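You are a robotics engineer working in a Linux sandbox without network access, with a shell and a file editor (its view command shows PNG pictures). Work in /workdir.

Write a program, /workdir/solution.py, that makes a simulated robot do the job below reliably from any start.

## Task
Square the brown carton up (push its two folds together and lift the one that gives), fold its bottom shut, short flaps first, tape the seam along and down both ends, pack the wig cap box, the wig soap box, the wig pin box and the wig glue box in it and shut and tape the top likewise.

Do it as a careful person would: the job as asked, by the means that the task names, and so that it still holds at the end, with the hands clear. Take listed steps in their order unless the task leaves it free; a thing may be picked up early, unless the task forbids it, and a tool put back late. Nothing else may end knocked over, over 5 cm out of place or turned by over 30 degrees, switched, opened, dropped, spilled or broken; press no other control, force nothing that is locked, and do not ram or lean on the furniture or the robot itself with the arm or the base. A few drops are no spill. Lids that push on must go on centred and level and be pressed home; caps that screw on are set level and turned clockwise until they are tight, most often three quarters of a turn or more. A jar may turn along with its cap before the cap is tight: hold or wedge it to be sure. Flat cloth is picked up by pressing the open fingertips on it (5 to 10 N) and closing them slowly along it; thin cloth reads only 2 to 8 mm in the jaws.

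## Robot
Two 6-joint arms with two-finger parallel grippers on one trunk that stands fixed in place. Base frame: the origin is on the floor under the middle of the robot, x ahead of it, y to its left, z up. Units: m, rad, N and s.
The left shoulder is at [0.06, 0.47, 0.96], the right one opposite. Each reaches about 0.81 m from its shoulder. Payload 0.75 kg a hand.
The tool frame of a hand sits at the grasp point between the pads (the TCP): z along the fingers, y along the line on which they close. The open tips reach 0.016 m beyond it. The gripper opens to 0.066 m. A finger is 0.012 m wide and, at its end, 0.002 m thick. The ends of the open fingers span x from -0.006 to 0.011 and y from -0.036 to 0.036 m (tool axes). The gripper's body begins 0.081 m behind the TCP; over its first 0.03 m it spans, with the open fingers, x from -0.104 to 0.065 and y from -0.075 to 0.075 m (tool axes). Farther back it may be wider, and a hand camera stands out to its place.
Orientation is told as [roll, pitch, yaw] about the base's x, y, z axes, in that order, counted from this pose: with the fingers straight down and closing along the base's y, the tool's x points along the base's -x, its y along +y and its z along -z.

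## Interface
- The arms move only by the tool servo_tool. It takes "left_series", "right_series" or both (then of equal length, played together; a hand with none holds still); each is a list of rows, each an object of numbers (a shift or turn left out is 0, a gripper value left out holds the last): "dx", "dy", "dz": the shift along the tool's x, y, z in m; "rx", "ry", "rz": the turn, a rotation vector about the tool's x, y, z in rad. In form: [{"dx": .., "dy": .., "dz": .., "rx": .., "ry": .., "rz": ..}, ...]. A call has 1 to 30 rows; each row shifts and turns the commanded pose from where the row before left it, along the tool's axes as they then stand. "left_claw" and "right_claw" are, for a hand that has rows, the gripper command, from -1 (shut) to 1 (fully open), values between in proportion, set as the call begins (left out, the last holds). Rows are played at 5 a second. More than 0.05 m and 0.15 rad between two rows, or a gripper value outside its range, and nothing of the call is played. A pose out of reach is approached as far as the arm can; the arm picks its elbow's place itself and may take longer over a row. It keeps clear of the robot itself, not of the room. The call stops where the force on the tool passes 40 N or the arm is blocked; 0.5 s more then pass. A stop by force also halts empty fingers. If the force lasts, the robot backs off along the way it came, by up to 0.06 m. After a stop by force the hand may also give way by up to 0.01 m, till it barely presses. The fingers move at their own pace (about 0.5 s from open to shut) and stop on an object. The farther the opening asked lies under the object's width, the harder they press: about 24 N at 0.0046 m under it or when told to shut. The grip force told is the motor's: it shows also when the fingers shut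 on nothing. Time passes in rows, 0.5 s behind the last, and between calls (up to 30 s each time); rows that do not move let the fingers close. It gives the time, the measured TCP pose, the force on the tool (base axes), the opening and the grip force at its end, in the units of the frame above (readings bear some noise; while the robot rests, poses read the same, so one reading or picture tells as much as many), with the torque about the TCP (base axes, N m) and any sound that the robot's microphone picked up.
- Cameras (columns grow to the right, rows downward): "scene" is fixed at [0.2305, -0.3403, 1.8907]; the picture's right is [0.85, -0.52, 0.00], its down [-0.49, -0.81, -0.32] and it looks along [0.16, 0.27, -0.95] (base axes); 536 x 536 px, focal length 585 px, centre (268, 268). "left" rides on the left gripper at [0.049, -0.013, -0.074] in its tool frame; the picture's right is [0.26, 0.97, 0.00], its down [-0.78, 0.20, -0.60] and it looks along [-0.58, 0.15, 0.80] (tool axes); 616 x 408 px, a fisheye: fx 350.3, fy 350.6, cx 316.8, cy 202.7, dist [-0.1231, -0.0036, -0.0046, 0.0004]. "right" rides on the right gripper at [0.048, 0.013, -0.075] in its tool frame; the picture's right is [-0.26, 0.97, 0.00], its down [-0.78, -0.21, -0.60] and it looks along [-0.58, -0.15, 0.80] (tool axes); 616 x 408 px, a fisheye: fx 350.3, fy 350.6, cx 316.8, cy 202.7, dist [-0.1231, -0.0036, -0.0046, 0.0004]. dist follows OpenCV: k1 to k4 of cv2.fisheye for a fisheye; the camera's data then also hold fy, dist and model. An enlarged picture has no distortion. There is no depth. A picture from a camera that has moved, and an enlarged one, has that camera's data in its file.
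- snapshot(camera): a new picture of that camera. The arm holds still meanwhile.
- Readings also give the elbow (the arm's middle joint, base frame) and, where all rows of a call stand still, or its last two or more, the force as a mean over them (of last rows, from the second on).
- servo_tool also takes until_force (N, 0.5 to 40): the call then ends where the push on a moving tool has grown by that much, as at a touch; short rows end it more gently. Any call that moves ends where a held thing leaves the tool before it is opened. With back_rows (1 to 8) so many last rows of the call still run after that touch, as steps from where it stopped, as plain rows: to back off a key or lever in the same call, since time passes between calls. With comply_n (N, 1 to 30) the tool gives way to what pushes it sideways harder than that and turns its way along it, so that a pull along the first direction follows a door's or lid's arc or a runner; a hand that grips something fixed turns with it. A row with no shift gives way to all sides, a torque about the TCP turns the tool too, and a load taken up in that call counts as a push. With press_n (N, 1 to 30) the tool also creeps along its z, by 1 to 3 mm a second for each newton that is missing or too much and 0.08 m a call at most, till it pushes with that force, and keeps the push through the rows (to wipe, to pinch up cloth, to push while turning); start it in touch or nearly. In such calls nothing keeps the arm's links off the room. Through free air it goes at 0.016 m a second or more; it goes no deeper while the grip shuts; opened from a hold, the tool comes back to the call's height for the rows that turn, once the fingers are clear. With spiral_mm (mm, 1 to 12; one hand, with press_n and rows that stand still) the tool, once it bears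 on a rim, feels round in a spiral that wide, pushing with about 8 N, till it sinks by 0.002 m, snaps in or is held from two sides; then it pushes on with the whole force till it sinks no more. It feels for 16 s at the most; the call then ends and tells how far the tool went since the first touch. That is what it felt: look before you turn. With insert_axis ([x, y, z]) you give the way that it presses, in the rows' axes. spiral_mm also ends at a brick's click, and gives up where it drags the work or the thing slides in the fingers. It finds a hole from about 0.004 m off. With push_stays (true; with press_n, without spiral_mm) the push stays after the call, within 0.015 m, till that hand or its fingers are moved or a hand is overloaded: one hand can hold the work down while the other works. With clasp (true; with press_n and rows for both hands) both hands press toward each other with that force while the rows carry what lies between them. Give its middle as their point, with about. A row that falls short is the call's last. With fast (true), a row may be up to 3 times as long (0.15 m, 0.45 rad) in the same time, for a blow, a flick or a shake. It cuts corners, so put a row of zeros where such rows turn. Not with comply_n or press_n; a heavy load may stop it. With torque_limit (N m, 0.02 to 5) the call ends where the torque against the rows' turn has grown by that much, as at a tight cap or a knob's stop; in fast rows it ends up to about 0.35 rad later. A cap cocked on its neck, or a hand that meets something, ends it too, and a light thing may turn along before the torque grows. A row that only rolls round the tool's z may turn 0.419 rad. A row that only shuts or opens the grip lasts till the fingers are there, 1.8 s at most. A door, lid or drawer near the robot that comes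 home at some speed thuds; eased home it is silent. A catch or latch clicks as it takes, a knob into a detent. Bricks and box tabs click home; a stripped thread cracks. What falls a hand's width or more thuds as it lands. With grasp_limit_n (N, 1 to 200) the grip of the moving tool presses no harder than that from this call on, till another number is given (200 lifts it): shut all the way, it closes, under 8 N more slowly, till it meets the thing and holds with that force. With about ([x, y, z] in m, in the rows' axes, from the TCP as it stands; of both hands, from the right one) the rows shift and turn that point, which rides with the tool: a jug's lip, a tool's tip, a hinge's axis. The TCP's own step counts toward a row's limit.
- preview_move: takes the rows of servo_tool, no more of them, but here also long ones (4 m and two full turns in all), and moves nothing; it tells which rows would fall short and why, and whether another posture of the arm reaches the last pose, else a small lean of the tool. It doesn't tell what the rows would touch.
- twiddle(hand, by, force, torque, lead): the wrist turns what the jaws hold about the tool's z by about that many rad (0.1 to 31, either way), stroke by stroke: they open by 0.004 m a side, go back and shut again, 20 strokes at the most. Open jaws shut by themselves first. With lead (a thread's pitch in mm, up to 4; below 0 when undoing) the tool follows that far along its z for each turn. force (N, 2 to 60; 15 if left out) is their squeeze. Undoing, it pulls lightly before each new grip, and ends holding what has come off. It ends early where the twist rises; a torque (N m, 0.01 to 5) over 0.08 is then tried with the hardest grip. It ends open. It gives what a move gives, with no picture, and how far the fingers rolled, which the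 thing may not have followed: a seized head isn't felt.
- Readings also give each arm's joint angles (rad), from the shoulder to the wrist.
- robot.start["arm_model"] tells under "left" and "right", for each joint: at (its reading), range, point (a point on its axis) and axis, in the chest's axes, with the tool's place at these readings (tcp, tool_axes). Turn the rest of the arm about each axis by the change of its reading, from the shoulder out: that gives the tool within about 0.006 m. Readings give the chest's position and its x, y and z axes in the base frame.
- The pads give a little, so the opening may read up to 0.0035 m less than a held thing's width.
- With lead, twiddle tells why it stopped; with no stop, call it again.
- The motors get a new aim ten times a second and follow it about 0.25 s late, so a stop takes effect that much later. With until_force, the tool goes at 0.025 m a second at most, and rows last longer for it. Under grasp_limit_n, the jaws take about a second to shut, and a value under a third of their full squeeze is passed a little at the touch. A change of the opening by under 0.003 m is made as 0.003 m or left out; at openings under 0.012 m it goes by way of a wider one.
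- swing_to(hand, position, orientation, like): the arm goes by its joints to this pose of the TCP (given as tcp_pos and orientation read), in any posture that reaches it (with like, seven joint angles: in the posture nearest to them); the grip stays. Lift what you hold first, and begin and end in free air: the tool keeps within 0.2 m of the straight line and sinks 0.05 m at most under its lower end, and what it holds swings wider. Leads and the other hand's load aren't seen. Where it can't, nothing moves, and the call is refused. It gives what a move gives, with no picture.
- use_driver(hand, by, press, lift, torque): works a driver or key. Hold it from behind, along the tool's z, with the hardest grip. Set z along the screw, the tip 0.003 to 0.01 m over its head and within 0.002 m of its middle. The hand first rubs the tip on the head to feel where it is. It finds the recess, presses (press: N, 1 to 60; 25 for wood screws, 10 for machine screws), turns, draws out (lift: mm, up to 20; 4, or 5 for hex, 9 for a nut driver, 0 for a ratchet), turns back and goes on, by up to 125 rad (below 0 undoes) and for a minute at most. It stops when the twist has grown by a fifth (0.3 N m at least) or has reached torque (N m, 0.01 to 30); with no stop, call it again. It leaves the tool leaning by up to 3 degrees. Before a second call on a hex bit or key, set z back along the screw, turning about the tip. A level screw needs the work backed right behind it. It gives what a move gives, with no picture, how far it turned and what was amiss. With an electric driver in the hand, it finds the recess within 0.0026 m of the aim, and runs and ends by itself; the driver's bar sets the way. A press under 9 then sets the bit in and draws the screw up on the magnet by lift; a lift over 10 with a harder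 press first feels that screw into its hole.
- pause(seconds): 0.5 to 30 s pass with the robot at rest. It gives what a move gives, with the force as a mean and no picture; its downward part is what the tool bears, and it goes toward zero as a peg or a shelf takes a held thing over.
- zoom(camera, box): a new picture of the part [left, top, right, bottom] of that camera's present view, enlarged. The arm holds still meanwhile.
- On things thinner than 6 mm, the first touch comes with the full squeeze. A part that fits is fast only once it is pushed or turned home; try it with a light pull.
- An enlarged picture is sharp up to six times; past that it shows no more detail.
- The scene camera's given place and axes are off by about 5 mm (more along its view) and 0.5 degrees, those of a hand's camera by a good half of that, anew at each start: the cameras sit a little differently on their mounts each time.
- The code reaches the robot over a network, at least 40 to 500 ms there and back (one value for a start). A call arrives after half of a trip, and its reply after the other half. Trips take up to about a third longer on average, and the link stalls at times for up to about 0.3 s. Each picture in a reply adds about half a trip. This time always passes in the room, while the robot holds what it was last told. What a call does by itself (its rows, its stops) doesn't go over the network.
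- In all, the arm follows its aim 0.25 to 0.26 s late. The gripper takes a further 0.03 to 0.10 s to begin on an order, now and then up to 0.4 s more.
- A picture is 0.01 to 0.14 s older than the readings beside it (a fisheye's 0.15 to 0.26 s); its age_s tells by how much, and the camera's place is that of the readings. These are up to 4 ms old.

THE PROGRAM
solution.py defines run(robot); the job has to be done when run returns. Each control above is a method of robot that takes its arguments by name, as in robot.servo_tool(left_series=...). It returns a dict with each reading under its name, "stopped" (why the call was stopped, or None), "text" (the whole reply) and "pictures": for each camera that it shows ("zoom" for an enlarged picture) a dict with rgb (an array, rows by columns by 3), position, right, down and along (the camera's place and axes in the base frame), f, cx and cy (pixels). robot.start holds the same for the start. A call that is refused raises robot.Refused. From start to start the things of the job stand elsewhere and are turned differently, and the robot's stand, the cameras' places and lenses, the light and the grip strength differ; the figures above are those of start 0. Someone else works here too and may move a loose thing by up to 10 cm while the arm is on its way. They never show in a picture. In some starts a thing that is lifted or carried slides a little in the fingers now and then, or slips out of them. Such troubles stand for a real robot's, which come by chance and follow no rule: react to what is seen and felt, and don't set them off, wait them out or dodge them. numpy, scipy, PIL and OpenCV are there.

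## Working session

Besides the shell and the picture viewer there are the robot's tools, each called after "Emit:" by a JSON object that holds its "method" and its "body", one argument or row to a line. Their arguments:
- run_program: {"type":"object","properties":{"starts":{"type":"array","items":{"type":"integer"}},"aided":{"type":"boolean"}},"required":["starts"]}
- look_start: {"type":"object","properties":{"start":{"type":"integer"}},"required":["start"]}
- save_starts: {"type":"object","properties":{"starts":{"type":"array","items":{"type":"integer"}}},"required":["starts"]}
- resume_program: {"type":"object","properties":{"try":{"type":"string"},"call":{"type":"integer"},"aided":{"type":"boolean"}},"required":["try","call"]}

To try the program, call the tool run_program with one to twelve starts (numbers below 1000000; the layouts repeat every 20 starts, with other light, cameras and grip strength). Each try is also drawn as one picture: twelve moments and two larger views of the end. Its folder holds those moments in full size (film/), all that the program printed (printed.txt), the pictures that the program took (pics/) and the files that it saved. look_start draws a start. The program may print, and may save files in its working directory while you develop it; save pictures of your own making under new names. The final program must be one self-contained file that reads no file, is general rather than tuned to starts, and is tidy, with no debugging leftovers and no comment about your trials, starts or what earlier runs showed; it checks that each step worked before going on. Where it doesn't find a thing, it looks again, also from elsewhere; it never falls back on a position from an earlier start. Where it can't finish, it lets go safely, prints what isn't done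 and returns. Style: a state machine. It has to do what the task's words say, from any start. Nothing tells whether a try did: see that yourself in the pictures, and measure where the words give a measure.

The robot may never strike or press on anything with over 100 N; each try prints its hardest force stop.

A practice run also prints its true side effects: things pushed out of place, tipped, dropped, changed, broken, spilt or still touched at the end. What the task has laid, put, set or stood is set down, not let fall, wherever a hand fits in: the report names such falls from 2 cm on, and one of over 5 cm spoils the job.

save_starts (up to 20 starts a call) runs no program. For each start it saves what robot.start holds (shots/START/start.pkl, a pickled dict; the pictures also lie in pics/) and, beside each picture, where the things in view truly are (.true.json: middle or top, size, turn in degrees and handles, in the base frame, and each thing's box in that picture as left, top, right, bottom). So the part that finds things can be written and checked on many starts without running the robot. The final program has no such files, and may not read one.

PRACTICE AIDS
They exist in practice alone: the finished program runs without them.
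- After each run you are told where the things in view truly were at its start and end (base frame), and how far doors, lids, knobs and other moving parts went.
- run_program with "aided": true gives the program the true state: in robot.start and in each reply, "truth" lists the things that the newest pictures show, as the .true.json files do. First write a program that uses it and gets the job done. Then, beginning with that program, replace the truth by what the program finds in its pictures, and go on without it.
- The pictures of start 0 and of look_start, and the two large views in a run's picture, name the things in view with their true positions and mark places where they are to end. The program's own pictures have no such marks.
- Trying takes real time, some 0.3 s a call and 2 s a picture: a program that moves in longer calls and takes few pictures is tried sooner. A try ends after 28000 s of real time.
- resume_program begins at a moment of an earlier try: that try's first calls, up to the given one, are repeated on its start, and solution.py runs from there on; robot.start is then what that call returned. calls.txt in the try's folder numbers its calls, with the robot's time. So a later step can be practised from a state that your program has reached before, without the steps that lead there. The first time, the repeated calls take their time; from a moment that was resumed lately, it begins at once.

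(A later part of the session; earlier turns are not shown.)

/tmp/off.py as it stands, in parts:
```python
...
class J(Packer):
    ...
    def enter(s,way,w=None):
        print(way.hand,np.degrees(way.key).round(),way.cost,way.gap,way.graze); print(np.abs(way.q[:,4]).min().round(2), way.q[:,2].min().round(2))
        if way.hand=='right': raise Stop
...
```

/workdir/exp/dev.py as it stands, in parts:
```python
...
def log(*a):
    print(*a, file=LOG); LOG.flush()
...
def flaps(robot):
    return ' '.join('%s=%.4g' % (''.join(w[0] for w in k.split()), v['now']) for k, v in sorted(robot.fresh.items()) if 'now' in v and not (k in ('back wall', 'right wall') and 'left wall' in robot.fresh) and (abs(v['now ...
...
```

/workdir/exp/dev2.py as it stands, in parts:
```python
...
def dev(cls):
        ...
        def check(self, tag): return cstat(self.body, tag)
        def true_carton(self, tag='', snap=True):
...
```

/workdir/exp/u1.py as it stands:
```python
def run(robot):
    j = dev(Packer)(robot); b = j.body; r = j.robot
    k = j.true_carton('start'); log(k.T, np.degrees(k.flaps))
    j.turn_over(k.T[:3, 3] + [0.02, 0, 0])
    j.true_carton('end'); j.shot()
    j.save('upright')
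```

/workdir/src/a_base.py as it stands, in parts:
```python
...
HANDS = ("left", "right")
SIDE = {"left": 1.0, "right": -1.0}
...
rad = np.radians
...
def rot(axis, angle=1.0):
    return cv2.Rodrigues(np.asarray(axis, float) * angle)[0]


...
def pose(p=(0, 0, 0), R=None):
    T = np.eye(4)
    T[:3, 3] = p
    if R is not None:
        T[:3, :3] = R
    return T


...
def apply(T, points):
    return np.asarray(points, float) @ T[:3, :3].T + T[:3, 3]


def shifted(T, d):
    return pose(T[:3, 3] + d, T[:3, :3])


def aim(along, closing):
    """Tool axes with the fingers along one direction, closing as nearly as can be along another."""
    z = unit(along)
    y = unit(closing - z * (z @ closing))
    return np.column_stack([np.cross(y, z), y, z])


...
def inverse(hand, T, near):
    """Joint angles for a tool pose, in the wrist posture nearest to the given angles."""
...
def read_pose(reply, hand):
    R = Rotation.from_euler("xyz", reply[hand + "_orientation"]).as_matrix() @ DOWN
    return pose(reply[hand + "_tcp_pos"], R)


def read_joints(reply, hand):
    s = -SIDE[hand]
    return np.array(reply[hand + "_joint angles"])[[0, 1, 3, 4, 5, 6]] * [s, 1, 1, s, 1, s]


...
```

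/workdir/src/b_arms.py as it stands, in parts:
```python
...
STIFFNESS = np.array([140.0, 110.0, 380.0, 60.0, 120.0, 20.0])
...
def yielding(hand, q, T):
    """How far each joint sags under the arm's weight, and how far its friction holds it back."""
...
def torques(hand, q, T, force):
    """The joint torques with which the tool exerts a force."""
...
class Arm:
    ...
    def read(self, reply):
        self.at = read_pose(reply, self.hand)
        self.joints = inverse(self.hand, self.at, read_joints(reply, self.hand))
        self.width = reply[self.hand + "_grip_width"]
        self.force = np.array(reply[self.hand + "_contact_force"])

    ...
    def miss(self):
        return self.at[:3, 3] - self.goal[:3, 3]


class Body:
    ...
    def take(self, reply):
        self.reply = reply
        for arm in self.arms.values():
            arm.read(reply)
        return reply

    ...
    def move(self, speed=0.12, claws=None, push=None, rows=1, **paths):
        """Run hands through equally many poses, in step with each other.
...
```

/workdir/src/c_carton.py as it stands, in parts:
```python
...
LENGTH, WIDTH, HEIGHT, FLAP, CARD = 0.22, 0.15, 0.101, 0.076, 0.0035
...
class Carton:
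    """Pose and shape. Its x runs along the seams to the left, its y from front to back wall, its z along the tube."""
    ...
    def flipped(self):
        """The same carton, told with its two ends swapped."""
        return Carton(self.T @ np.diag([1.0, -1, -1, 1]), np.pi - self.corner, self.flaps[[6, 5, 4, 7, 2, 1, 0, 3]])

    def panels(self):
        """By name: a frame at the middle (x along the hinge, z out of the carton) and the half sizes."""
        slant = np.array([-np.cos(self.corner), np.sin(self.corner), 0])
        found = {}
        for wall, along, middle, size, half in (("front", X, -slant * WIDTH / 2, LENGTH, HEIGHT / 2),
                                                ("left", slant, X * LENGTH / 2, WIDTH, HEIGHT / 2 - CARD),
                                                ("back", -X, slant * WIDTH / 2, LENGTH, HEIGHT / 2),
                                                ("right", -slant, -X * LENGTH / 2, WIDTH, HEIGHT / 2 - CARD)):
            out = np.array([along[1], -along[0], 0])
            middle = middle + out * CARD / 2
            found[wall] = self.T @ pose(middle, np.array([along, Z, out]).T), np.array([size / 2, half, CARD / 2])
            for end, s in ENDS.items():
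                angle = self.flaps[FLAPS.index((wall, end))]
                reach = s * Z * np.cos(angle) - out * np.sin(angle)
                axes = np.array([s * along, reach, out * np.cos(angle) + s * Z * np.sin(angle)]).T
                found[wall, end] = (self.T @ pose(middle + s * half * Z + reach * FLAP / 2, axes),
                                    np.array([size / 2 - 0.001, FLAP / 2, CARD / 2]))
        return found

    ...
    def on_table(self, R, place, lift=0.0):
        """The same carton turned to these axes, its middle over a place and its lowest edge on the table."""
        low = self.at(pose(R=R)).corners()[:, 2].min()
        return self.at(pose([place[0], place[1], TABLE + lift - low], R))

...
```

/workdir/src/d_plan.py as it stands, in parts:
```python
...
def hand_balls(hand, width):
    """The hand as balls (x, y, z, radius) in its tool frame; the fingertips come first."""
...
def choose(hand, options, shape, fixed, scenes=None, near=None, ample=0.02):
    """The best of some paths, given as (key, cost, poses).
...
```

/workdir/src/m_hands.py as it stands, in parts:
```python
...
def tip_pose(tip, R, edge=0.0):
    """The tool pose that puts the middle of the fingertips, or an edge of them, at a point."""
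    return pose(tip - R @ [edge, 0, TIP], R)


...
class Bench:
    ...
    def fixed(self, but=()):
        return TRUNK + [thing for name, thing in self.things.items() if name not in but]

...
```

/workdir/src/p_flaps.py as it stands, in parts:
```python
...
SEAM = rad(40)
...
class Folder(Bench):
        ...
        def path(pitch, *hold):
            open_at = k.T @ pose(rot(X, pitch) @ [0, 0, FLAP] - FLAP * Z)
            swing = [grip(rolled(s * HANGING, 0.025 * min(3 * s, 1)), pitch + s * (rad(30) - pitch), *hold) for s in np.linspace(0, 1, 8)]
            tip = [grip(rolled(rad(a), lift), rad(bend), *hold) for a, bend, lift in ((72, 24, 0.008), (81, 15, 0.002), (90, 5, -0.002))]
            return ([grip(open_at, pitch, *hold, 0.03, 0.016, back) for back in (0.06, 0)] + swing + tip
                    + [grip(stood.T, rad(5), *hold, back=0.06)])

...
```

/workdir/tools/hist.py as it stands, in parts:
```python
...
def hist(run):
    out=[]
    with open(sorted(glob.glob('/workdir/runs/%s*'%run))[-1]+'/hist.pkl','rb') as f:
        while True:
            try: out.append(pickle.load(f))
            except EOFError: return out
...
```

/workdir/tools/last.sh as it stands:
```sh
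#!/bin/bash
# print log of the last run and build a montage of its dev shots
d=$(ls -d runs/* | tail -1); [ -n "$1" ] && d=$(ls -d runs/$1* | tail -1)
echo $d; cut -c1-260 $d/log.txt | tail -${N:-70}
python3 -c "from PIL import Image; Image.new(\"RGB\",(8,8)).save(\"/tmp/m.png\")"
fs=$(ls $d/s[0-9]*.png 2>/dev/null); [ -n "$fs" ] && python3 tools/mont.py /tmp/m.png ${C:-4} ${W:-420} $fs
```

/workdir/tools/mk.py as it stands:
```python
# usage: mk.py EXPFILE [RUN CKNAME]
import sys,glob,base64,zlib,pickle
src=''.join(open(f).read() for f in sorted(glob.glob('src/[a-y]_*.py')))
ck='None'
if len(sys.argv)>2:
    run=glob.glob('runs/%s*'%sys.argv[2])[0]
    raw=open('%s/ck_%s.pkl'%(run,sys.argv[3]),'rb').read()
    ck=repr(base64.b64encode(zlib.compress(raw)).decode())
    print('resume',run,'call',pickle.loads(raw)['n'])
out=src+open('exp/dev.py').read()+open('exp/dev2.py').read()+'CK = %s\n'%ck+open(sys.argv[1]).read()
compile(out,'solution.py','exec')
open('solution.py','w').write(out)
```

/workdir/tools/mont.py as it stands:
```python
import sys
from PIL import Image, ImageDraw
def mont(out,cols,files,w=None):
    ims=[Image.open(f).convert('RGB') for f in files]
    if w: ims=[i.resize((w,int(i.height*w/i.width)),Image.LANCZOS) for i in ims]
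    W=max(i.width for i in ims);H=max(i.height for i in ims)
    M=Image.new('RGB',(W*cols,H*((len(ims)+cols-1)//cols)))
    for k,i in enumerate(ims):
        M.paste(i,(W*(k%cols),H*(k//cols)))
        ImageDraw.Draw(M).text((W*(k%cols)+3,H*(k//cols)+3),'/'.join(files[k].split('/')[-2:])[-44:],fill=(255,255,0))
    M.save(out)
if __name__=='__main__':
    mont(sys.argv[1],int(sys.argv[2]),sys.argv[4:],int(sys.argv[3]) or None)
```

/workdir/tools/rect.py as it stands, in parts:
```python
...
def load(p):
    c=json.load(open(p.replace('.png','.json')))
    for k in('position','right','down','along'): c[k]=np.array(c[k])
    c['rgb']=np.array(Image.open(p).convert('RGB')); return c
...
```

Emit:
{"method": "resume_program", "body": {
  "try": "064_start9",
  "call": 144,
  "aided": true
}}

```text
start 9: the program crashed; ended at 278 s after 14 calls; force stops 1, the hardest at 40 N; side effects: carton back is still touched; picture: runs/072_start9/film.png
truly, at the start (base frame, m): brown carton middle [0.4, 0.165, 0.742], turned -90.0 degrees; wig cap box middle [0.278, -0.202, 0.761], turned -97.0 degrees; brown carton inside top [0.355, 0.165, 0.818], turned -90.0 degrees; wig soap box middle [0.364, -0.209, 0.76], turned -95.0 degrees; wig pin box middle [0.446, -0.216, 0.758], turned -94.0 degrees; wig glue box middle [0.517, -0.222, 0.759], turned -92.0 degrees; brown carton left bottom flap middle [0.315, 0.2, 0.748], turned to 0.0 degrees (shut 90.0, open 0.0); brown carton front bottom flap middle [0.311, 0.165, 0.742], turned to 0.0 degrees (shut 90.0, open 0.0); brown carton left wall middle [0.4, 0.2, 0.748], turned to 2.0 degrees (shut 90.0, open 0.0); brown carton back bottom flap middle [0.311, 0.015, 0.751], turned to 0.0 degrees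 (shut 90.0, open 0.0); order tray middle [0.398, -0.212, 0.745], turned -95.0 degrees; brown carton back wall middle [0.4, 0.015, 0.751], turned to 178.0 degrees (shut 90.0, open 0.0); brown carton left top flap middle [0.485, 0.2, 0.748], turned to 0.0 degrees (shut 90.0, open 0.0); brown carton front top flap middle [0.489, 0.165, 0.742], turned to 0.0 degrees (shut 90.0, open 0.0); brown carton back top flap middle [0.489, 0.015, 0.751], turned to 0.0 degrees (shut 90.0, open 0.0); red tape gun middle [0.401, 0.418, 0.773], turned -4.0 degrees
truly, at the end (base frame, m): brown carton middle [0.362, 0.201, 0.792], turned 43.0 degrees; wig cap box middle [0.278, -0.202, 0.761], turned -97.0 degrees; wig soap box middle [0.364, -0.209, 0.76], turned -95.0 degrees; wig pin box middle [0.446, -0.216, 0.758], turned -94.0 degrees; wig glue box middle [0.517, -0.222, 0.759], turned -92.0 degrees; brown carton back wall middle [0.472, 0.093, 0.792], turned to 92.5 degrees (shut 90.0, open 0.0); brown carton front top flap middle [0.363, 0.201, 0.881], turned to 1.4 degrees (shut 90.0, open 0.0); brown carton back top flap middle [0.471, 0.094, 0.881], turned to 1.3 degrees (shut 90.0, open 0.0); brown carton back bottom flap middle [0.446, 0.121, 0.742], turned to 90.3 degrees (shut 90.0, open 0.0); brown carton left wall middle [0.335, 0.071, 0.792], turned to 87.5 degrees (shut 90.0, open 0.0); brown carton left top flap middle [0.335, 0.071, 0.877], turned to 0.1 degrees (shut 90.0, open 0.0); brown carton left bottom flap middle [0.362, 0.098, 0.746], turned to 90.2 degrees (shut 90.0, open 0.0); brown carton right bottom flap middle [0.472, 0.196, 0.746], turned to 91.1 degrees (shut 90.0, open 0.0); brown carton right wall middle [0.499, 0.223, 0.792], turned to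 87.5 degrees (shut 90.0, open 0.0); brown carton right top flap middle [0.499, 0.224, 0.877], turned to -0.1 degrees (shut 90.0, open 0.0); packing tray middle [0.405, 0.411, 0.745], turned -95.0 degrees
truly, parts that move: brown carton left bottom flap turns from 90 (shut) to 0 (open) degrees: 0 at the start, 0 to 92.6 on the way, 90.2 at the end; brown carton front bottom flap turns from 90 (shut) to 0 (open) degrees: 0 at the start, 0 to 90.3 on the way, 90.3 at the end; brown carton left wall turns from 90 (shut) to 0 (open) degrees: 2 at the start, 2 to 87.5 on the way, 87.5 at the end; brown carton back bottom flap turns from 90 (shut) to 0 (open) degrees: 0 at the start, 0 to 90.4 on the way, 90.3 at the end; brown carton back wall turns from 90 (shut) to 0 (open) degrees: 178 at the start, 92.5 to 178 on the way, 92.5 at the end; brown carton left top flap turns from 90 (shut) to 0 (open) degrees: 0 at the start, 0 to 0.1 on the way, 0.1 at the end; brown carton front top flap turns from 90 (shut) to 0 (open) degrees: 0 at the start, 0 to 5.8 on the way, 1.4 at the end; brown carton back top flap turns from 90 (shut) to 0 (open) degrees: 0 at the start, 0 to 1.4 on the way, 1.3 at the end
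Traceback (most recent call last):
  File "solution.py", line 1184, in run
    j.turn_over(k.T[:3, 3] + [0.02, 0, 0])
    ~~~~~~~~~~~^^^^^^^^^^^^^^^^^^^^^^^^^^^
  File "solution.py", line 1005, in turn_over
    self.body.move(0.04, **{hand: shifted(path[hand][-2], slack * squeeze[hand] / CLASP) for hand in HANDS})
    ~~~~~~~~~~~~~~^^^^^^^^^^^^^^^^^^^^^^^^^^^^^^^^^^^^^^^^^^^^^^^^^^^^^^^^^^^^^^^^^^^^^^^^^^^^^^^^^^^^^^^^^^
  File "solution.py", line 280, in move
    self.play(commands, claws or {})
    ~~~~~~~~~^^^^^^^^^^^^^^^^^^^^^^^
  File "solution.py", line 249, in play
    raise Trouble("the move was stopped: %s" % self.reply["stopped"])
<run_path>.Trouble: the move was stopped: stopped in row 3 (right hand): the force on the tool passed its limit at 40 N (the readings are from after the stop); the commanded pose is now the measured one
```

```bash
cd /workdir && N=80 C=2 W=600 tools/last.sh
```

```text
runs/072_start9
[145 t248] start L 304,406,869 m -2,-1,0 F -2,-1,-10 w45 R 371,24,1004 m 2,-1,7 F 6,5,-2 w0
     carton 370,121,866 ex az42 el0 ez 0,0,-100 corner 87.5 bottom 90,93,90,94 top 1,0,1,0 (err 1 n8)
[[ 0.7449 -0.6671 -0.001   0.3703]
 [ 0.6671  0.7449  0.0009  0.1206]
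 [ 0.0001 -0.0013  1.      0.8662]
 [ 0.      0.      0.      1.    ]] [ 0.9  0.   1.4 -0.  90.4 92.6 90.3 94.5]
    left (np.float64(0.6108652381980153), np.float64(-0.5235987755982988), 1) cost 4.9 gap 9 graze 25 [-1.17  0.17  2.69 -0.8  -0.84  0.85] [-0.31  0.65  2.49  1.08 -1.28 -1.13]
    travel left 8.2 3
    right (np.float64(0.6108652381980153), np.float64(-0.6981317007977318), np.float64(3.141592653589793)) cost 1.9 gap 39 graze 9 [0.71 0.78 1.34 1.24 0.74 1.4 ] [0.69 0.93 1.23 1.28 0.74 1.32]
    travel right 2.0 2
[150 t258] near L 288,207,859 m 0,-1,0 F -2,6,6 w60 R 440,27,859 m 0,-1,-1 F -14,-14,5 w0
     carton 370,121,866 ex az42 el-0 ez 0,0,-100 corner 87.5 bottom 90,93,90,94 top 1,0,1,0 (err 1 n10)
[151 t260] clasped -3.2 L 302,191,857 m -3,2,-2 F -16,20,5 w60 R 427,45,860 m 4,-1,0 F -6,-21,5 w0
     carton 364,127,866 ex az45 el-0 ez 0,0,-100 corner 87.5 bottom 90,93,90,94 top 1,0,1,0 (err 1 n10)
[152 t264] turned L 306,190,873 m -3,1,0 F -15,10,9 w60 R 429,34,873 m 2,-2,-3 F 12,-5,4 w0
     carton 370,120,851 ex az-143 el-33 ez -38,-39,84 corner 87.5 bottom 90,91,90,92 top 1,0,1,0 (err 1 n10)
[153 t265] down L 310,190,861 m 1,2,4 F -16,16,13 w61 R 431,33,860 m 4,-3,0 F 10,-7,5 w0
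     carton 372,119,840 ex az-142 el-29 ez -35,-34,87 corner 87.5 bottom 90,91,90,92 top 1,0,1,0 (err 1 n10)
[154 t266] off L 296,204,858 m 1,0,1 F 7,-5,-12 w60 R 440,19,857 m -1,0,-3 F -8,-7,4 w0
     carton 380,136,792 ex az-133 el-0 ez 0,0,100 corner 87.5 bottom 90,90,90,91 top 1,0,0,0 (err 1 n11)
[155 t270] near L 290,200,861 m 0,1,0 F -1,11,7 w60 R 440,19,857 m -1,-1,-5 F 2,2,-3 w0
     carton 380,136,792 ex az-133 el-0 ez 0,0,100 corner 87.5 bottom 90,90,90,91 top 1,0,0,0 (err 1 n11)
[156 t272] clasped -3.2 L 304,182,859 m -2,1,-2 F -17,22,5 w60 R 427,36,856 m 3,-3,-6 F 23,5,0 w0
     carton 386,138,792 ex az-135 el0 ez 0,0,100 corner 87.5 bottom 90,90,90,91 top 1,0,1,0 (err 1 n11)
[157 t276] turned L 325,195,828 m -3,-1,7 F -20,14,17 w61 R 454,45,852 m 9,2,28 F -9,-26,19 w0
     carton 413,147,792 ex az-138 el0 ez 0,0,100 corner 87.5 bottom 90,90,90,91 top 6,0,1,0 (err 1 n11)
  .. call 158 servo_tool ['stopped in row 3 (right hand): the force on the tool passed its limit at 40 N (the readings are from after the stop); the commanded pose is now the measured one']
```

View /workdir/runs/072_start9/film.png

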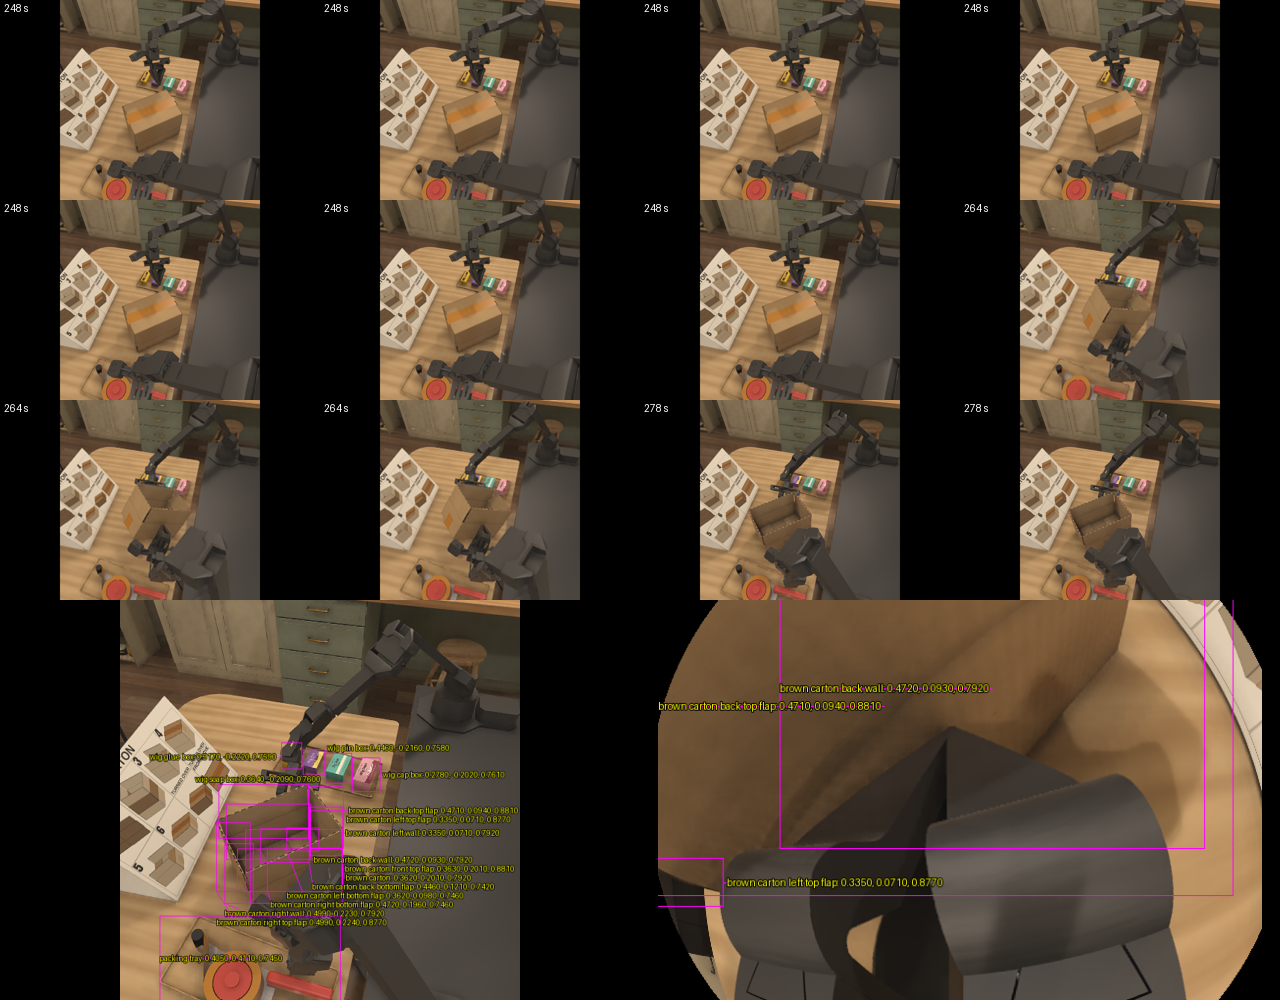

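```bash
cd /workdir
cat > src/r_pack.py <<'E'


# ---------------------------------------------------------------- turning the carton over and packing it

CLASP = 8.0


class Packer(Taper):

    def turn_over(self, place):
        """Take the taped carton between two fingertips near its open end, lift it so that it swings upright and set it down."""
        k = self.carton
        along, across = k.T[:3, 0], k.T[:3, 1]
        pivot = np.array([0.012, 0, -0.035])
        upright = k.on_table(k.T[:3, :3] @ rot(Y, np.pi), place)
        edge = apply(upright.T, [-HALF, 0, HEIGHT / 2 + CARD])
        start, end = apply(k.T, pivot), apply(upright.T, pivot)
        arc = [edge + rot(across, rad(a)) @ (end - edge) + lift * Z for a, lift in ((40, 0.012), (30, 0.004), (20, 0), (10, 0), (0, -0.003))]
        points = [start, start + 0.03 * Z, start + 0.072 * Z] + arc
        stages = [(start, 0.025)] + [(point, 0) for point in points] + [(end, 0.025)]

        def contact(hand, point, out, slant, aside, spin):
            fingers = -SIDE[hand] * rot(Z, aside) @ across * np.cos(slant) - Z * np.sin(slant)
            R = aim(fingers, np.cross(Z, fingers)) @ rot(Z, spin)
            return tip_pose(point + SIDE[hand] * (WIDTH / 2 + CARD + out) * across, R, 0.005 * np.sign(-SIDE[hand] * across @ R[:, 0]))

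        keys = [((rad(slant), rad(aside), rad(spin)), ((slant - 35) / 25) ** 2 + (aside / 50) ** 2)
                for slant in (25, 35, 45) for aside in (-40, -20, 0, 20, 40) for spin in (0, 180)]
        scene = [([], [(pose(point, k.T[:3, :3]), np.array([0.15, WIDTH / 2 + CARD, 0.15]))]) for point, _ in stages]
        ways = {}
        for hand in HANDS:
            options = [(key, cost, [contact(hand, *stage, *key) for stage in stages]) for key, cost in keys]
            ways[hand] = choose(hand, options, hand_balls(hand, 0), self.fixed(), lambda key: scene, self.body[hand].joints)
            self.enter(ways[hand], 0.0)
        self.check("near")
        squeeze = {hand: -SIDE[hand] * CLASP * across for hand in HANDS}
        self.body.move(0.04, push=squeeze, **{hand: ways[hand].path[1] for hand in HANDS})
        slack = sum(self.body[hand].miss() @ squeeze[hand] for hand in HANDS) / CLASP / 2
        self.check("clasped %.1f" % (slack * 1000))
        paths = {hand: [shifted(T, slack * squeeze[hand] / CLASP) for T in ways[hand].path] for hand in HANDS}
        for i in (2, 3):
            self.body.move(0.05, **{hand: paths[hand][i] for hand in HANDS})
            self.check("lifted")
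        for _ in range(4):
            self.body.take(self.robot.pause(seconds=0.5))
            self.check("hangs")
        self.body.move(0.08, **{hand: paths[hand][4] for hand in HANDS})
        self.check("over")
        self.body.move(0.06, **{hand: paths[hand][5:-1] for hand in HANDS})
        self.check("down")
        self.body.move(0.08, push={hand: 0 * Z for hand in HANDS}, **{hand: ways[hand].path[-1] for hand in HANDS})
        self.check("off")
        self.carton = upright.flipped()
E
python3 - <<'E'
import numpy as np
exec(''.join(open(f).read() for f in ['src/a_base.py','src/b_arms.py','src/c_carton.py']))
k=Carton(pose([.37,.12,.866],rot(Z,rad(42))),flaps=[0]*4+[np.pi/2]*4)
HALF=.1135
along, across = k.T[:3, 0], k.T[:3, 1]
pivot = np.array([0.012, 0, -0.035])
upright = k.on_table(k.T[:3, :3] @ rot(Y, np.pi), [.39,.12])
edge = apply(upright.T, [-HALF, 0, HEIGHT / 2 + CARD])
start, end = apply(k.T, pivot), apply(upright.T, pivot)
print(edge,start,end)
for a in (40,30,20,10,0): print(edge + rot(across, rad(a)) @ (end - edge))
print(upright.flipped().T, upright.flipped().flaps)
E
```

```text
[0.47434694 0.19594632 0.73825   ] [0.37891774 0.12802957 0.831     ] [0.38108226 0.11197043 0.82725   ]
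[0.44541595 0.16989675 0.8870978 ]
[0.4266473  0.15299738 0.87807626]
[0.40932798 0.137403   0.86480617]
[0.39398423 0.12358742 0.84769074]
[0.38108226 0.11197043 0.82725   ]
[[-7.43144825e-01  6.69130606e-01 -9.10089932e-17  3.90000000e-01]
 [-6.69130606e-01 -7.43144825e-01 -8.19448655e-17  1.20000000e-01]
 [-1.22464680e-16  0.00000000e+00  1.00000000e+00  7.92250000e-01]
 [ 0.00000000e+00  0.00000000e+00  0.00000000e+00  1.00000000e+00]] [1.57079633 1.57079633 1.57079633 1.57079633 0.         0.
 0.         0.        ]
```

```bash
cd /workdir && python3 - <<'E'
s=open('src/c_carton.py').read()
s=s.replace('''    def panels(self):''','''    def facing(self, heading):
        """The same carton, told with its x within a quarter turn of a heading."""
        if self.T[:3, 0] @ rot(Z, heading)[:, 0] > 0:
            return self
        return Carton(self.T @ np.diag([-1.0, -1, 1, 1]), self.corner, self.flaps[[2, 3, 0, 1, 6, 7, 4, 5]])

    def panels(self):''')
open('src/c_carton.py','w').write(s)
s=open('src/r_pack.py').read()
s=s.replace("upright.flipped()","upright.flipped().facing(SEAM)")
open('src/r_pack.py','w').write(s)
E
python3 tools/mk.py exp/u1.py 064 back
```

```text
resume runs/064_start9 call 144
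```

Emit:
{"method": "resume_program", "body": {
  "try": "064_start9",
  "call": 144,
  "aided": true
}}

```text
start 9: the program ran to its end; ended at 273 s after 18 calls; force stops 0; side effects: none; picture: runs/073_start9/film.png
truly, at the start (base frame, m): brown carton middle [0.4, 0.165, 0.742], turned -90.0 degrees; wig cap box middle [0.278, -0.202, 0.761], turned -97.0 degrees; brown carton inside top [0.355, 0.165, 0.818], turned -90.0 degrees; wig soap box middle [0.364, -0.209, 0.76], turned -95.0 degrees; wig pin box middle [0.446, -0.216, 0.758], turned -94.0 degrees; wig glue box middle [0.517, -0.222, 0.759], turned -92.0 degrees; brown carton left bottom flap middle [0.315, 0.2, 0.748], turned to 0.0 degrees (shut 90.0, open 0.0); brown carton front bottom flap middle [0.311, 0.165, 0.742], turned to 0.0 degrees (shut 90.0, open 0.0); brown carton left wall middle [0.4, 0.2, 0.748], turned to 2.0 degrees (shut 90.0, open 0.0); brown carton back bottom flap middle [0.311, 0.015, 0.751], turned to 0.0 degrees (shut 90.0, open 0.0); order tray middle [0.398, -0.212, 0.745], turned -95.0 degrees; brown carton back wall middle [0.4, 0.015, 0.751], turned to 178.0 degrees (shut 90.0, open 0.0); brown carton left top flap middle [0.485, 0.2, 0.748], turned to 0.0 degrees (shut 90.0, open 0.0); brown carton front top flap middle [0.489, 0.165, 0.742], turned to 0.0 degrees (shut 90.0, open 0.0); brown carton back top flap middle [0.489, 0.015, 0.751], turned to 0.0 degrees (shut 90.0, open 0.0); red tape gun middle [0.401, 0.418, 0.773], turned -4.0 degrees
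truly, at the end (base frame, m): brown carton middle [0.371, 0.211, 0.866], turned -146.0 degrees; wig cap box middle [0.278, -0.202, 0.761], turned -97.0 degrees; brown carton inside top [0.414, 0.147, 0.911], turned -146.0 degrees; wig soap box middle [0.364, -0.209, 0.76], turned -95.0 degrees; wig pin box middle [0.446, -0.216, 0.758], turned -94.0 degrees; wig glue box middle [0.517, -0.222, 0.759], turned -92.0 degrees; brown carton back wall middle [0.452, 0.08, 0.866], turned to 92.5 degrees (shut 90.0, open 0.0); brown carton back top flap middle [0.452, 0.081, 0.778], turned to 0.5 degrees (shut 90.0, open 0.0); brown carton front top flap middle [0.371, 0.21, 0.778], turned to 1.0 degrees (shut 90.0, open 0.0); brown carton front bottom flap middle [0.392, 0.179, 0.917], turned to 90.3 degrees (shut 90.0, open 0.0); brown carton back bottom flap middle [0.431, 0.112, 0.917], turned to 90.3 degrees (shut 90.0, open 0.0); brown carton right wall middle [0.319, 0.083, 0.866], turned to 87.5 degrees (shut 90.0, open 0.0); brown carton right bottom flap middle [0.351, 0.103, 0.911], turned to 94.0 degrees (shut 90.0, open 0.0); brown carton right top flap middle [0.319, 0.083, 0.782], turned to -0.0 degrees (shut 90.0, open 0.0); brown carton left bottom flap middle [0.472, 0.188, 0.912], turned to 92.0 degrees (shut 90.0, open 0.0); brown carton left wall middle [0.504, 0.208, 0.866], turned to 87.5 degrees (shut 90.0, open 0.0)
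truly, parts that move: brown carton left bottom flap turns from 90 (shut) to 0 (open) degrees: 0 at the start, 0 to 92.6 on the way, 92 at the end; brown carton front bottom flap turns from 90 (shut) to 0 (open) degrees: 0 at the start, 0 to 90.3 on the way, 90.3 at the end; brown carton left wall turns from 90 (shut) to 0 (open) degrees: 2 at the start, 2 to 87.5 on the way, 87.5 at the end; brown carton back bottom flap turns from 90 (shut) to 0 (open) degrees: 0 at the start, 0 to 90.4 on the way, 90.3 at the end; brown carton back wall turns from 90 (shut) to 0 (open) degrees: 178 at the start, 92.5 to 178 on the way, 92.5 at the end; brown carton left top flap turns from 90 (shut) to 0 (open) degrees: 0 at the start, 0 to 0 on the way, 0 at the end; brown carton front top flap turns from 90 (shut) to 0 (open) degrees: 0 at the start, 0 to 1.4 on the way, 1 at the end; brown carton back top flap turns from 90 (shut) to 0 (open) degrees: 0 at the start, 0 to 1.4 on the way, 0.5 at the end
```

```bash
cd /workdir && N=80 C=2 W=600 tools/last.sh
```

```text
runs/073_start9
[145 t248] start L 304,406,869 m -2,-1,0 F -2,-1,-10 w45 R 371,24,1004 m 2,-1,7 F 6,5,-2 w0
     carton 370,121,866 ex az42 el0 ez 0,0,-100 corner 87.5 bottom 90,93,90,94 top 1,0,1,0 (err 1 n8)
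[[ 0.7449 -0.6671 -0.001   0.3703]
 [ 0.6671  0.7449  0.0009  0.1206]
 [ 0.0001 -0.0013  1.      0.8662]
 [ 0.      0.      0.      1.    ]] [ 0.9  0.   1.4 -0.  90.4 92.6 90.3 94.5]
    left (np.float64(0.6108652381980153), np.float64(-0.3490658503988659), np.float64(0.0)) cost 0.7 gap 45 graze 19 [-0.49  0.22  2.64  0.87 -0.76 -0.26] [-0.55  0.26  2.6   0.8  -0.75 -0.25]
    travel left 1.8 2
    right (np.float64(0.4363323129985824), np.float64(-0.6981317007977318), np.float64(3.141592653589793)) cost 6.4 gap 34 graze 13 [0.69 0.9  1.32 1.57 0.8  1.07] [0.66 0.88 1.37 1.58 0.82 1.03]
    travel right 2.0 2
[149 t257] near L 305,219,836 m 0,-1,0 F -5,2,6 w0 R 449,34,833 m 0,-1,-1 F -15,-13,6 w0
     carton 370,121,866 ex az42 el0 ez 0,0,-100 corner 87.5 bottom 90,93,90,94 top 1,0,1,0 (err 1 n10)
[150 t258] clasped -5.6 L 321,207,834 m 0,5,-2 F -18,20,6 w0 R 438,48,829 m 6,-5,-4 F 14,-6,2 w0
     carton 368,126,868 ex az34 el-0 ez -1,2,-100 corner 87.5 bottom 90,93,90,94 top 1,0,1,0 (err 1 n10)
[151 t260] lifted L 319,206,867 m 2,0,1 F 4,0,-12 w0 R 437,48,862 m 1,-1,-2 F 18,6,-9 w0
     carton 370,129,867 ex az35 el0 ez 0,0,-100 corner 87.5 bottom 90,92,90,94 top 1,0,1,0 (err 1 n10)
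[152 t262] lifted L 320,208,908 m 3,2,0 F -5,10,-11 w0 R 436,48,905 m 0,-1,-1 F 4,-8,-8 w0
     carton 369,130,867 ex az35 el0 ez 0,0,-100 corner 87.5 bottom 90,92,90,94 top 1,0,1,0 (err 1 n10)
[153 t263] hangs L 321,209,908 m 3,3,0 F -4,11,-10 w0 R 436,49,906 m 0,-1,0 F 8,-7,-8 w0
     carton 370,130,867 ex az35 el0 ez 1,0,-100 corner 87.5 bottom 90,92,90,94 top 1,0,1,0 (err 1 n10)
[154 t264] hangs L 321,208,909 m 4,2,0 F -5,9,-10 w0 R 437,49,906 m 1,0,1 F 9,-6,-8 w0
     carton 370,130,868 ex az35 el1 ez 1,1,-100 corner 87.5 bottom 90,92,90,94 top 1,0,1,0 (err 1 n10)
[155 t265] hangs L 321,208,909 m 4,2,1 F -4,10,-9 w0 R 437,49,907 m 1,-1,1 F 9,-6,-7 w0
     carton 371,130,868 ex az35 el1 ez 1,1,-100 corner 87.5 bottom 90,92,90,94 top 1,0,1,0 (err 1 n10)
[156 t267] hangs L 321,208,909 m 4,2,1 F -4,9,-9 w0 R 437,49,908 m 1,-1,2 F 9,-7,-8 w0
     carton 371,130,869 ex az35 el1 ez 2,1,-100 corner 87.5 bottom 90,92,90,94 top 1,0,1,0 (err 1 n10)
[157 t268] over L 383,248,903 m 0,0,-1 F -19,11,2 w0 R 501,91,903 m -2,0,1 F -20,-28,3 w0
     carton 418,159,866 ex az37 el0 ez 0,0,-100 corner 87.5 bottom 90,92,90,94 top 1,0,1,0 (err 1 n10)
[158 t271] down L 320,191,831 m 1,1,2 F 0,7,7 w0 R 438,33,828 m 0,-1,1 F 21,5,-9 w0
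     carton 413,143,866 ex az35 el-0 ez 0,0,-100 corner 87.5 bottom 90,92,90,94 top 1,0,0,0 (err 1 n10)
[159 t272] off L 306,202,834 m 0,-2,1 F 7,-5,-12 w0 R 450,18,830 m -1,0,1 F 1,2,-9 w0
     carton 411,146,866 ex az34 el-0 ez 0,0,-100 corner 87.5 bottom 90,92,90,94 top 1,0,0,0 (err 1 n10)
[160 t272] end L 306,202,834 m 0,-2,1 F 7,-5,-12 w0 R 450,18,830 m -1,0,1 F 1,2,-9 w0
     carton 411,146,866 ex az34 el-0 ez 0,0,-100 corner 87.5 bottom 90,92,90,94 top 1,0,0,0 (err 1 n10)
== checkpoint upright 162
```

View /workdir/runs/073_start9/film.png

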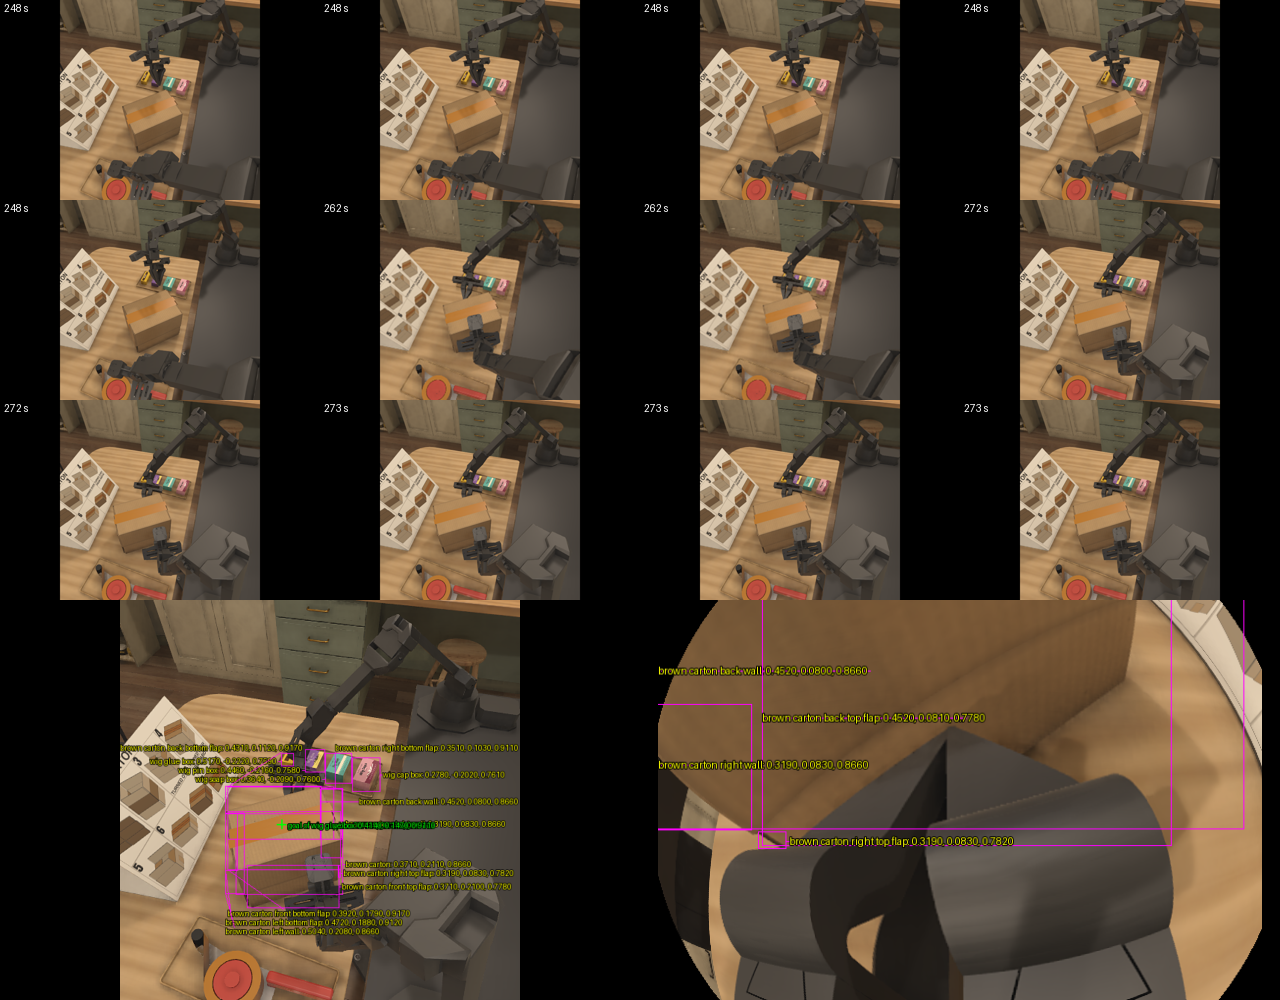

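```bash
cd /workdir && cat tools/hist.py; ls runs/073_start9 runs/073_start9/film; python3 - <<'E'
import numpy as np,pickle
exec(''.join(open(f).read() for f in ['src/a_base.py','src/b_arms.py']))
np.set_printoptions(precision=1,suppress=True,linewidth=200)
for run in ('072','073'):
  f=open('runs/%s_start9/hist.pkl'%run,'rb')
  while True:
    try: n,k,r,arms=pickle.load(f)
    except EOFError: break
    if not 149<=n<=158: continue
    out=[]
    for h in HANDS:
        a=arms[h]; T=read_pose(r,h); q=inverse(h,T,read_joints(r,h)); qs=inverse(h,a['sent'],q)
        sag,fr=yielding(h,q,T)
        out.append('%s d %s give %s lead %s fr %s'%(h[0],(qs+sag-q)*1000,torques(h,q,T,a['push'])/STIFFNESS*1000,a['lead']*1000,fr*1000))
    print(n,*out,sep='\n   ') if n in (150,151,152) else None
E
```

```text
import pickle,glob
exec(open('/workdir/src/a_base.py').read()); exec(open('/workdir/src/b_arms.py').read())
np.set_printoptions(precision=3,suppress=True,linewidth=200)
def hist(run):
    out=[]
    with open(sorted(glob.glob('/workdir/runs/%s*'%run))[-1]+'/hist.pkl','rb') as f:
        while True:
            try: out.append(pickle.load(f))
            except EOFError: return out
def jac(h,q):
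    T=forward(h,q);J=np.zeros((6,6))
    for i in range(6):
        d=np.zeros(6);d[i]=1e-5;U=forward(h,q+d)
        J[:3,i]=(U-T)[:3,3]/1e-5;J[3:,i]=rotvec(U[:3,:3]@T[:3,:3].T)/1e-5
    return J
runs/073_start9:
calls.txt
ck_upright.pkl
film
film.png
hist.pkl
log.txt
pics
printed.txt
s161_s.png
solution.py

runs/073_start9/film:
00_248s.png
01_248s.png
02_248s.png
03_248s.png
04_248s.png
05_262s.png
06_262s.png
07_272s.png
08_272s.png
09_273s.png
10_273s.png
11_273s.png
150
   l d [ 6.3 11.3 -6.   4.6  2.8  1. ] give [0. 0. 0. 0. 0. 0.] lead [ 3.  13.9 -6.   4.5 -4.  -3. ] fr [ 3.  13.9  6.   4.5  4.   3. ]
   r d [ 4.6 22.9 -8.2  7.4 -8.  -9.4] give [0. 0. 0. 0. 0. 0.] lead [ 3.  23.8 -7.8  4.5 -4.  -3. ] fr [ 3.  23.8  7.8  4.5  4.   3. ]
151
   l d [  5.4   8.4 -23.6   4.8  -4.   -2.5] give [ 0.3 -7.2 -7.8  8.3 -5.  -0. ] lead [ 3.  14.7 -6.2  4.5  4.   3. ] fr [ 3.  14.6  6.2  4.5  4.   3. ]
   r d [43.1 21.8 -7.3  0.1 10.2  7.8] give [35.3 -0.1 -0.1  5.5  9.5 -0. ] lead [ 3.  23.8 -7.9  4.5 -4.   3. ] fr [ 3.  23.8  7.9  4.5  4.   3. ]
152
   l d [  2.8  12.7 -22.5  -9.5  -3.3 -10.4] give [  0.2  -5.8  -6.7 -13.7  -1.7   0. ] lead [ 3.  15.4 -5.8  4.5 -4.  -3. ] fr [ 3.  15.3  5.8  4.5  4.   3. ]
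   r d [34.7 20.1  6.  13.1 13.2 -5.4] give [34.9 -0.  -0.1  6.1  9.4  0. ] lead [-3.  23.6  7.9  4.5 -4.  -3. ] fr [ 3.  23.6  7.9  4.5  4.   3. ]
150
   l d [-14.9   8.3 -21.4 -16.9  -8.2   6.4] give [-1.1 -8.7 -8.  -8.5 -5.7 -0. ] lead [-3.  15.1 -6.1 -2.   4.  -3. ] fr [ 3.  15.1  6.1  4.5  4.   3. ]
   r d [49.9 11.8  6.6  6.2 10.1 -1. ] give [35.9  0.1  0.  -0.6  9.7  0. ] lead [ 3.  17.7  6.8  4.5 -4.  -3. ] fr [ 3.  24.1  7.7  4.5  4.   3. ]
151
   l d [ -0.3 -21.    1.5  -1.8  -2.2  -3.6] give [-1.  -6.5 -7.7 -8.8 -4.4 -0. ] lead [  3.  -14.5   6.5   4.5   4.   -3. ] fr [ 3.  14.5  6.5  4.5  4.   3. ]
   r d [ 35.7 -27.1  11.7   5.8  12.4  -5.1] give [35.8  0.1  0.1  0.7  9.6  0. ] lead [ -3.  -24.    7.8  -4.5   4.    3. ] fr [ 3.  24.   7.8  4.5  4.   3. ]
152
   l d [ -5.7 -17.7 -13.4   1.8  -2.8  -8.8] give [-1.1 -3.6 -7.1 -8.7 -2.2 -0. ] lead [  3.  -13.8  -7.1   4.5   4.   -3. ] fr [ 3.  13.8  7.1  4.5  4.   3. ]
   r d [ 33.8 -23.   -7.2  10.1  13.4  -9.6] give [35.8  0.1  0.   2.4  9.5  0. ] lead [ -3.  -23.8  -7.9  -4.5   4.    3. ] fr [ 3.  23.8  7.9  4.5  4.   3. ]
```

```bash
cd /workdir
cat > exp/u2.py <<'E'
def run(robot):
    j = dev(Packer)(robot); b = j.body; r = j.robot
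    for width, slant, asides in ((0.0, 35, (-20, -40)), (0.0, 30, (0, -25)), (0.04, 35, (0, -40))):
        k = j.true_carton('start'); across = k.T[:3, 1]
        def contact(hand, point, out, slant, aside, spin):
            fingers = -SIDE[hand] * rot(Z, aside) @ across * np.cos(slant) - Z * np.sin(slant)
            R = aim(fingers, np.cross(Z, fingers)) @ rot(Z, spin)
            return tip_pose(point + SIDE[hand] * (WIDTH / 2 + CARD + out) * across, R, 0.005 * np.sign(-SIDE[hand] * across @ R[:, 0]))
        key = dict(left=rad([slant, asides[0], 0]), right=rad([slant, asides[1], 180]))
        p = apply(k.T, [0, 0, -0.01])
        P = lambda dz, out=0: {h: contact(h, p + dz * Z, out, *key[h]) for h in HANDS}
        if b['right'].goal[2, 3] > 0.95:
            for h in HANDS:
                j.enter(choose(h, [(0, 0, [P(0, 0.025)[h], P(0)[h]])], hand_balls(h, 0), j.fixed(), None, b[h].joints), 0.0)
        b.move(0.08, dict(left=width), **P(0, 0.025))
        log('== width', width, slant, asides)
        for F in (4, 8, 14):
            b.move(0.04, push={h: -SIDE[h] * F * across for h in HANDS}, **P(0)); j.check('clasp %d' % F)
            b.move(0.04, **P(0.016)); j.check('lift')
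            b.take(r.pause(seconds=2)); j.check('wait')
            b.move(0.04, **P(0))
        b.move(0.06, push={h: 0 * Z for h in HANDS}, **P(0, 0.025))
E
python3 tools/mk.py exp/u2.py 064 back
```

```text
resume runs/064_start9 call 144
```

Emit:
{"method": "resume_program", "body": {
  "try": "064_start9",
  "call": 144,
  "aided": true
}}

```text
start 9: the program ran to its end; ended at 325 s after 49 calls; force stops 0; side effects: none; picture: runs/074_start9/film.png
truly, at the start (base frame, m): brown carton middle [0.4, 0.165, 0.742], turned -90.0 degrees; wig cap box middle [0.278, -0.202, 0.761], turned -97.0 degrees; brown carton inside top [0.355, 0.165, 0.818], turned -90.0 degrees; wig soap box middle [0.364, -0.209, 0.76], turned -95.0 degrees; wig pin box middle [0.446, -0.216, 0.758], turned -94.0 degrees; wig glue box middle [0.517, -0.222, 0.759], turned -92.0 degrees; brown carton left bottom flap middle [0.315, 0.2, 0.748], turned to 0.0 degrees (shut 90.0, open 0.0); brown carton front bottom flap middle [0.311, 0.165, 0.742], turned to 0.0 degrees (shut 90.0, open 0.0); brown carton left wall middle [0.4, 0.2, 0.748], turned to 2.0 degrees (shut 90.0, open 0.0); brown carton back bottom flap middle [0.311, 0.015, 0.751], turned to 0.0 degrees (shut 90.0, open 0.0); order tray middle [0.398, -0.212, 0.745], turned -95.0 degrees; brown carton back wall middle [0.4, 0.015, 0.751], turned to 178.0 degrees (shut 90.0, open 0.0); brown carton left top flap middle [0.485, 0.2, 0.748], turned to 0.0 degrees (shut 90.0, open 0.0); brown carton front top flap middle [0.489, 0.165, 0.742], turned to 0.0 degrees (shut 90.0, open 0.0); brown carton back top flap middle [0.489, 0.015, 0.751], turned to 0.0 degrees (shut 90.0, open 0.0);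 red tape gun middle [0.401, 0.418, 0.773], turned -4.0 degrees
truly, at the end (base frame, m): brown carton middle [0.314, 0.212, 0.866], turned -150.0 degrees; wig cap box middle [0.278, -0.202, 0.761], turned -97.0 degrees; brown carton inside top [0.353, 0.146, 0.911], turned -150.0 degrees; wig soap box middle [0.364, -0.209, 0.76], turned -95.0 degrees; wig pin box middle [0.446, -0.216, 0.758], turned -94.0 degrees; wig glue box middle [0.517, -0.222, 0.759], turned -92.0 degrees; brown carton back wall middle [0.386, 0.077, 0.866], turned to 92.6 degrees (shut 90.0, open 0.0); brown carton front bottom flap middle [0.334, 0.179, 0.917], turned to 90.2 degrees (shut 90.0, open 0.0); brown carton back top flap middle [0.386, 0.077, 0.778], turned to 0.1 degrees (shut 90.0, open 0.0); brown carton front top flap middle [0.315, 0.212, 0.778], turned to 1.0 degrees (shut 90.0, open 0.0); brown carton back bottom flap middle [0.367, 0.11, 0.917], turned to 90.2 degrees (shut 90.0, open 0.0); brown carton left bottom flap middle [0.413, 0.183, 0.912], turned to 92.5 degrees (shut 90.0, open 0.0); brown carton right bottom flap middle [0.287, 0.106, 0.91], turned to 94.3 degrees (shut 90.0, open 0.0); brown carton left wall middle [0.447, 0.201, 0.866], turned to 87.4 degrees (shut 90.0, open 0.0); brown carton right wall middle [0.254, 0.088, 0.866], turned to 87.4 degrees (shut 90.0, open 0.0); brown carton left top flap middle [0.447, 0.201, 0.782], turned to 0.0 degrees (shut 90.0, open 0.0)
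truly, parts that move: brown carton left bottom flap turns from 90 (shut) to 0 (open) degrees: 0 at the start, 0 to 92.6 on the way, 92.5 at the end; brown carton front bottom flap turns from 90 (shut) to 0 (open) degrees: 0 at the start, 0 to 90.3 on the way, 90.2 at the end; brown carton left wall turns from 90 (shut) to 0 (open) degrees: 2 at the start, 2 to 87.5 on the way, 87.4 at the end; brown carton back bottom flap turns from 90 (shut) to 0 (open) degrees: 0 at the start, 0 to 90.4 on the way, 90.2 at the end; brown carton back wall turns from 90 (shut) to 0 (open) degrees: 178 at the start, 92.5 to 178 on the way, 92.6 at the end; brown carton left top flap turns from 90 (shut) to 0 (open) degrees: 0 at the start, 0 to 0 on the way, 0 at the end; brown carton front top flap turns from 90 (shut) to 0 (open) degrees: 0 at the start, 0 to 1.4 on the way, 1 at the end; brown carton back top flap turns from 90 (shut) to 0 (open) degrees: 0 at the start, 0 to 0.9 on the way, 0.1 at the end
```

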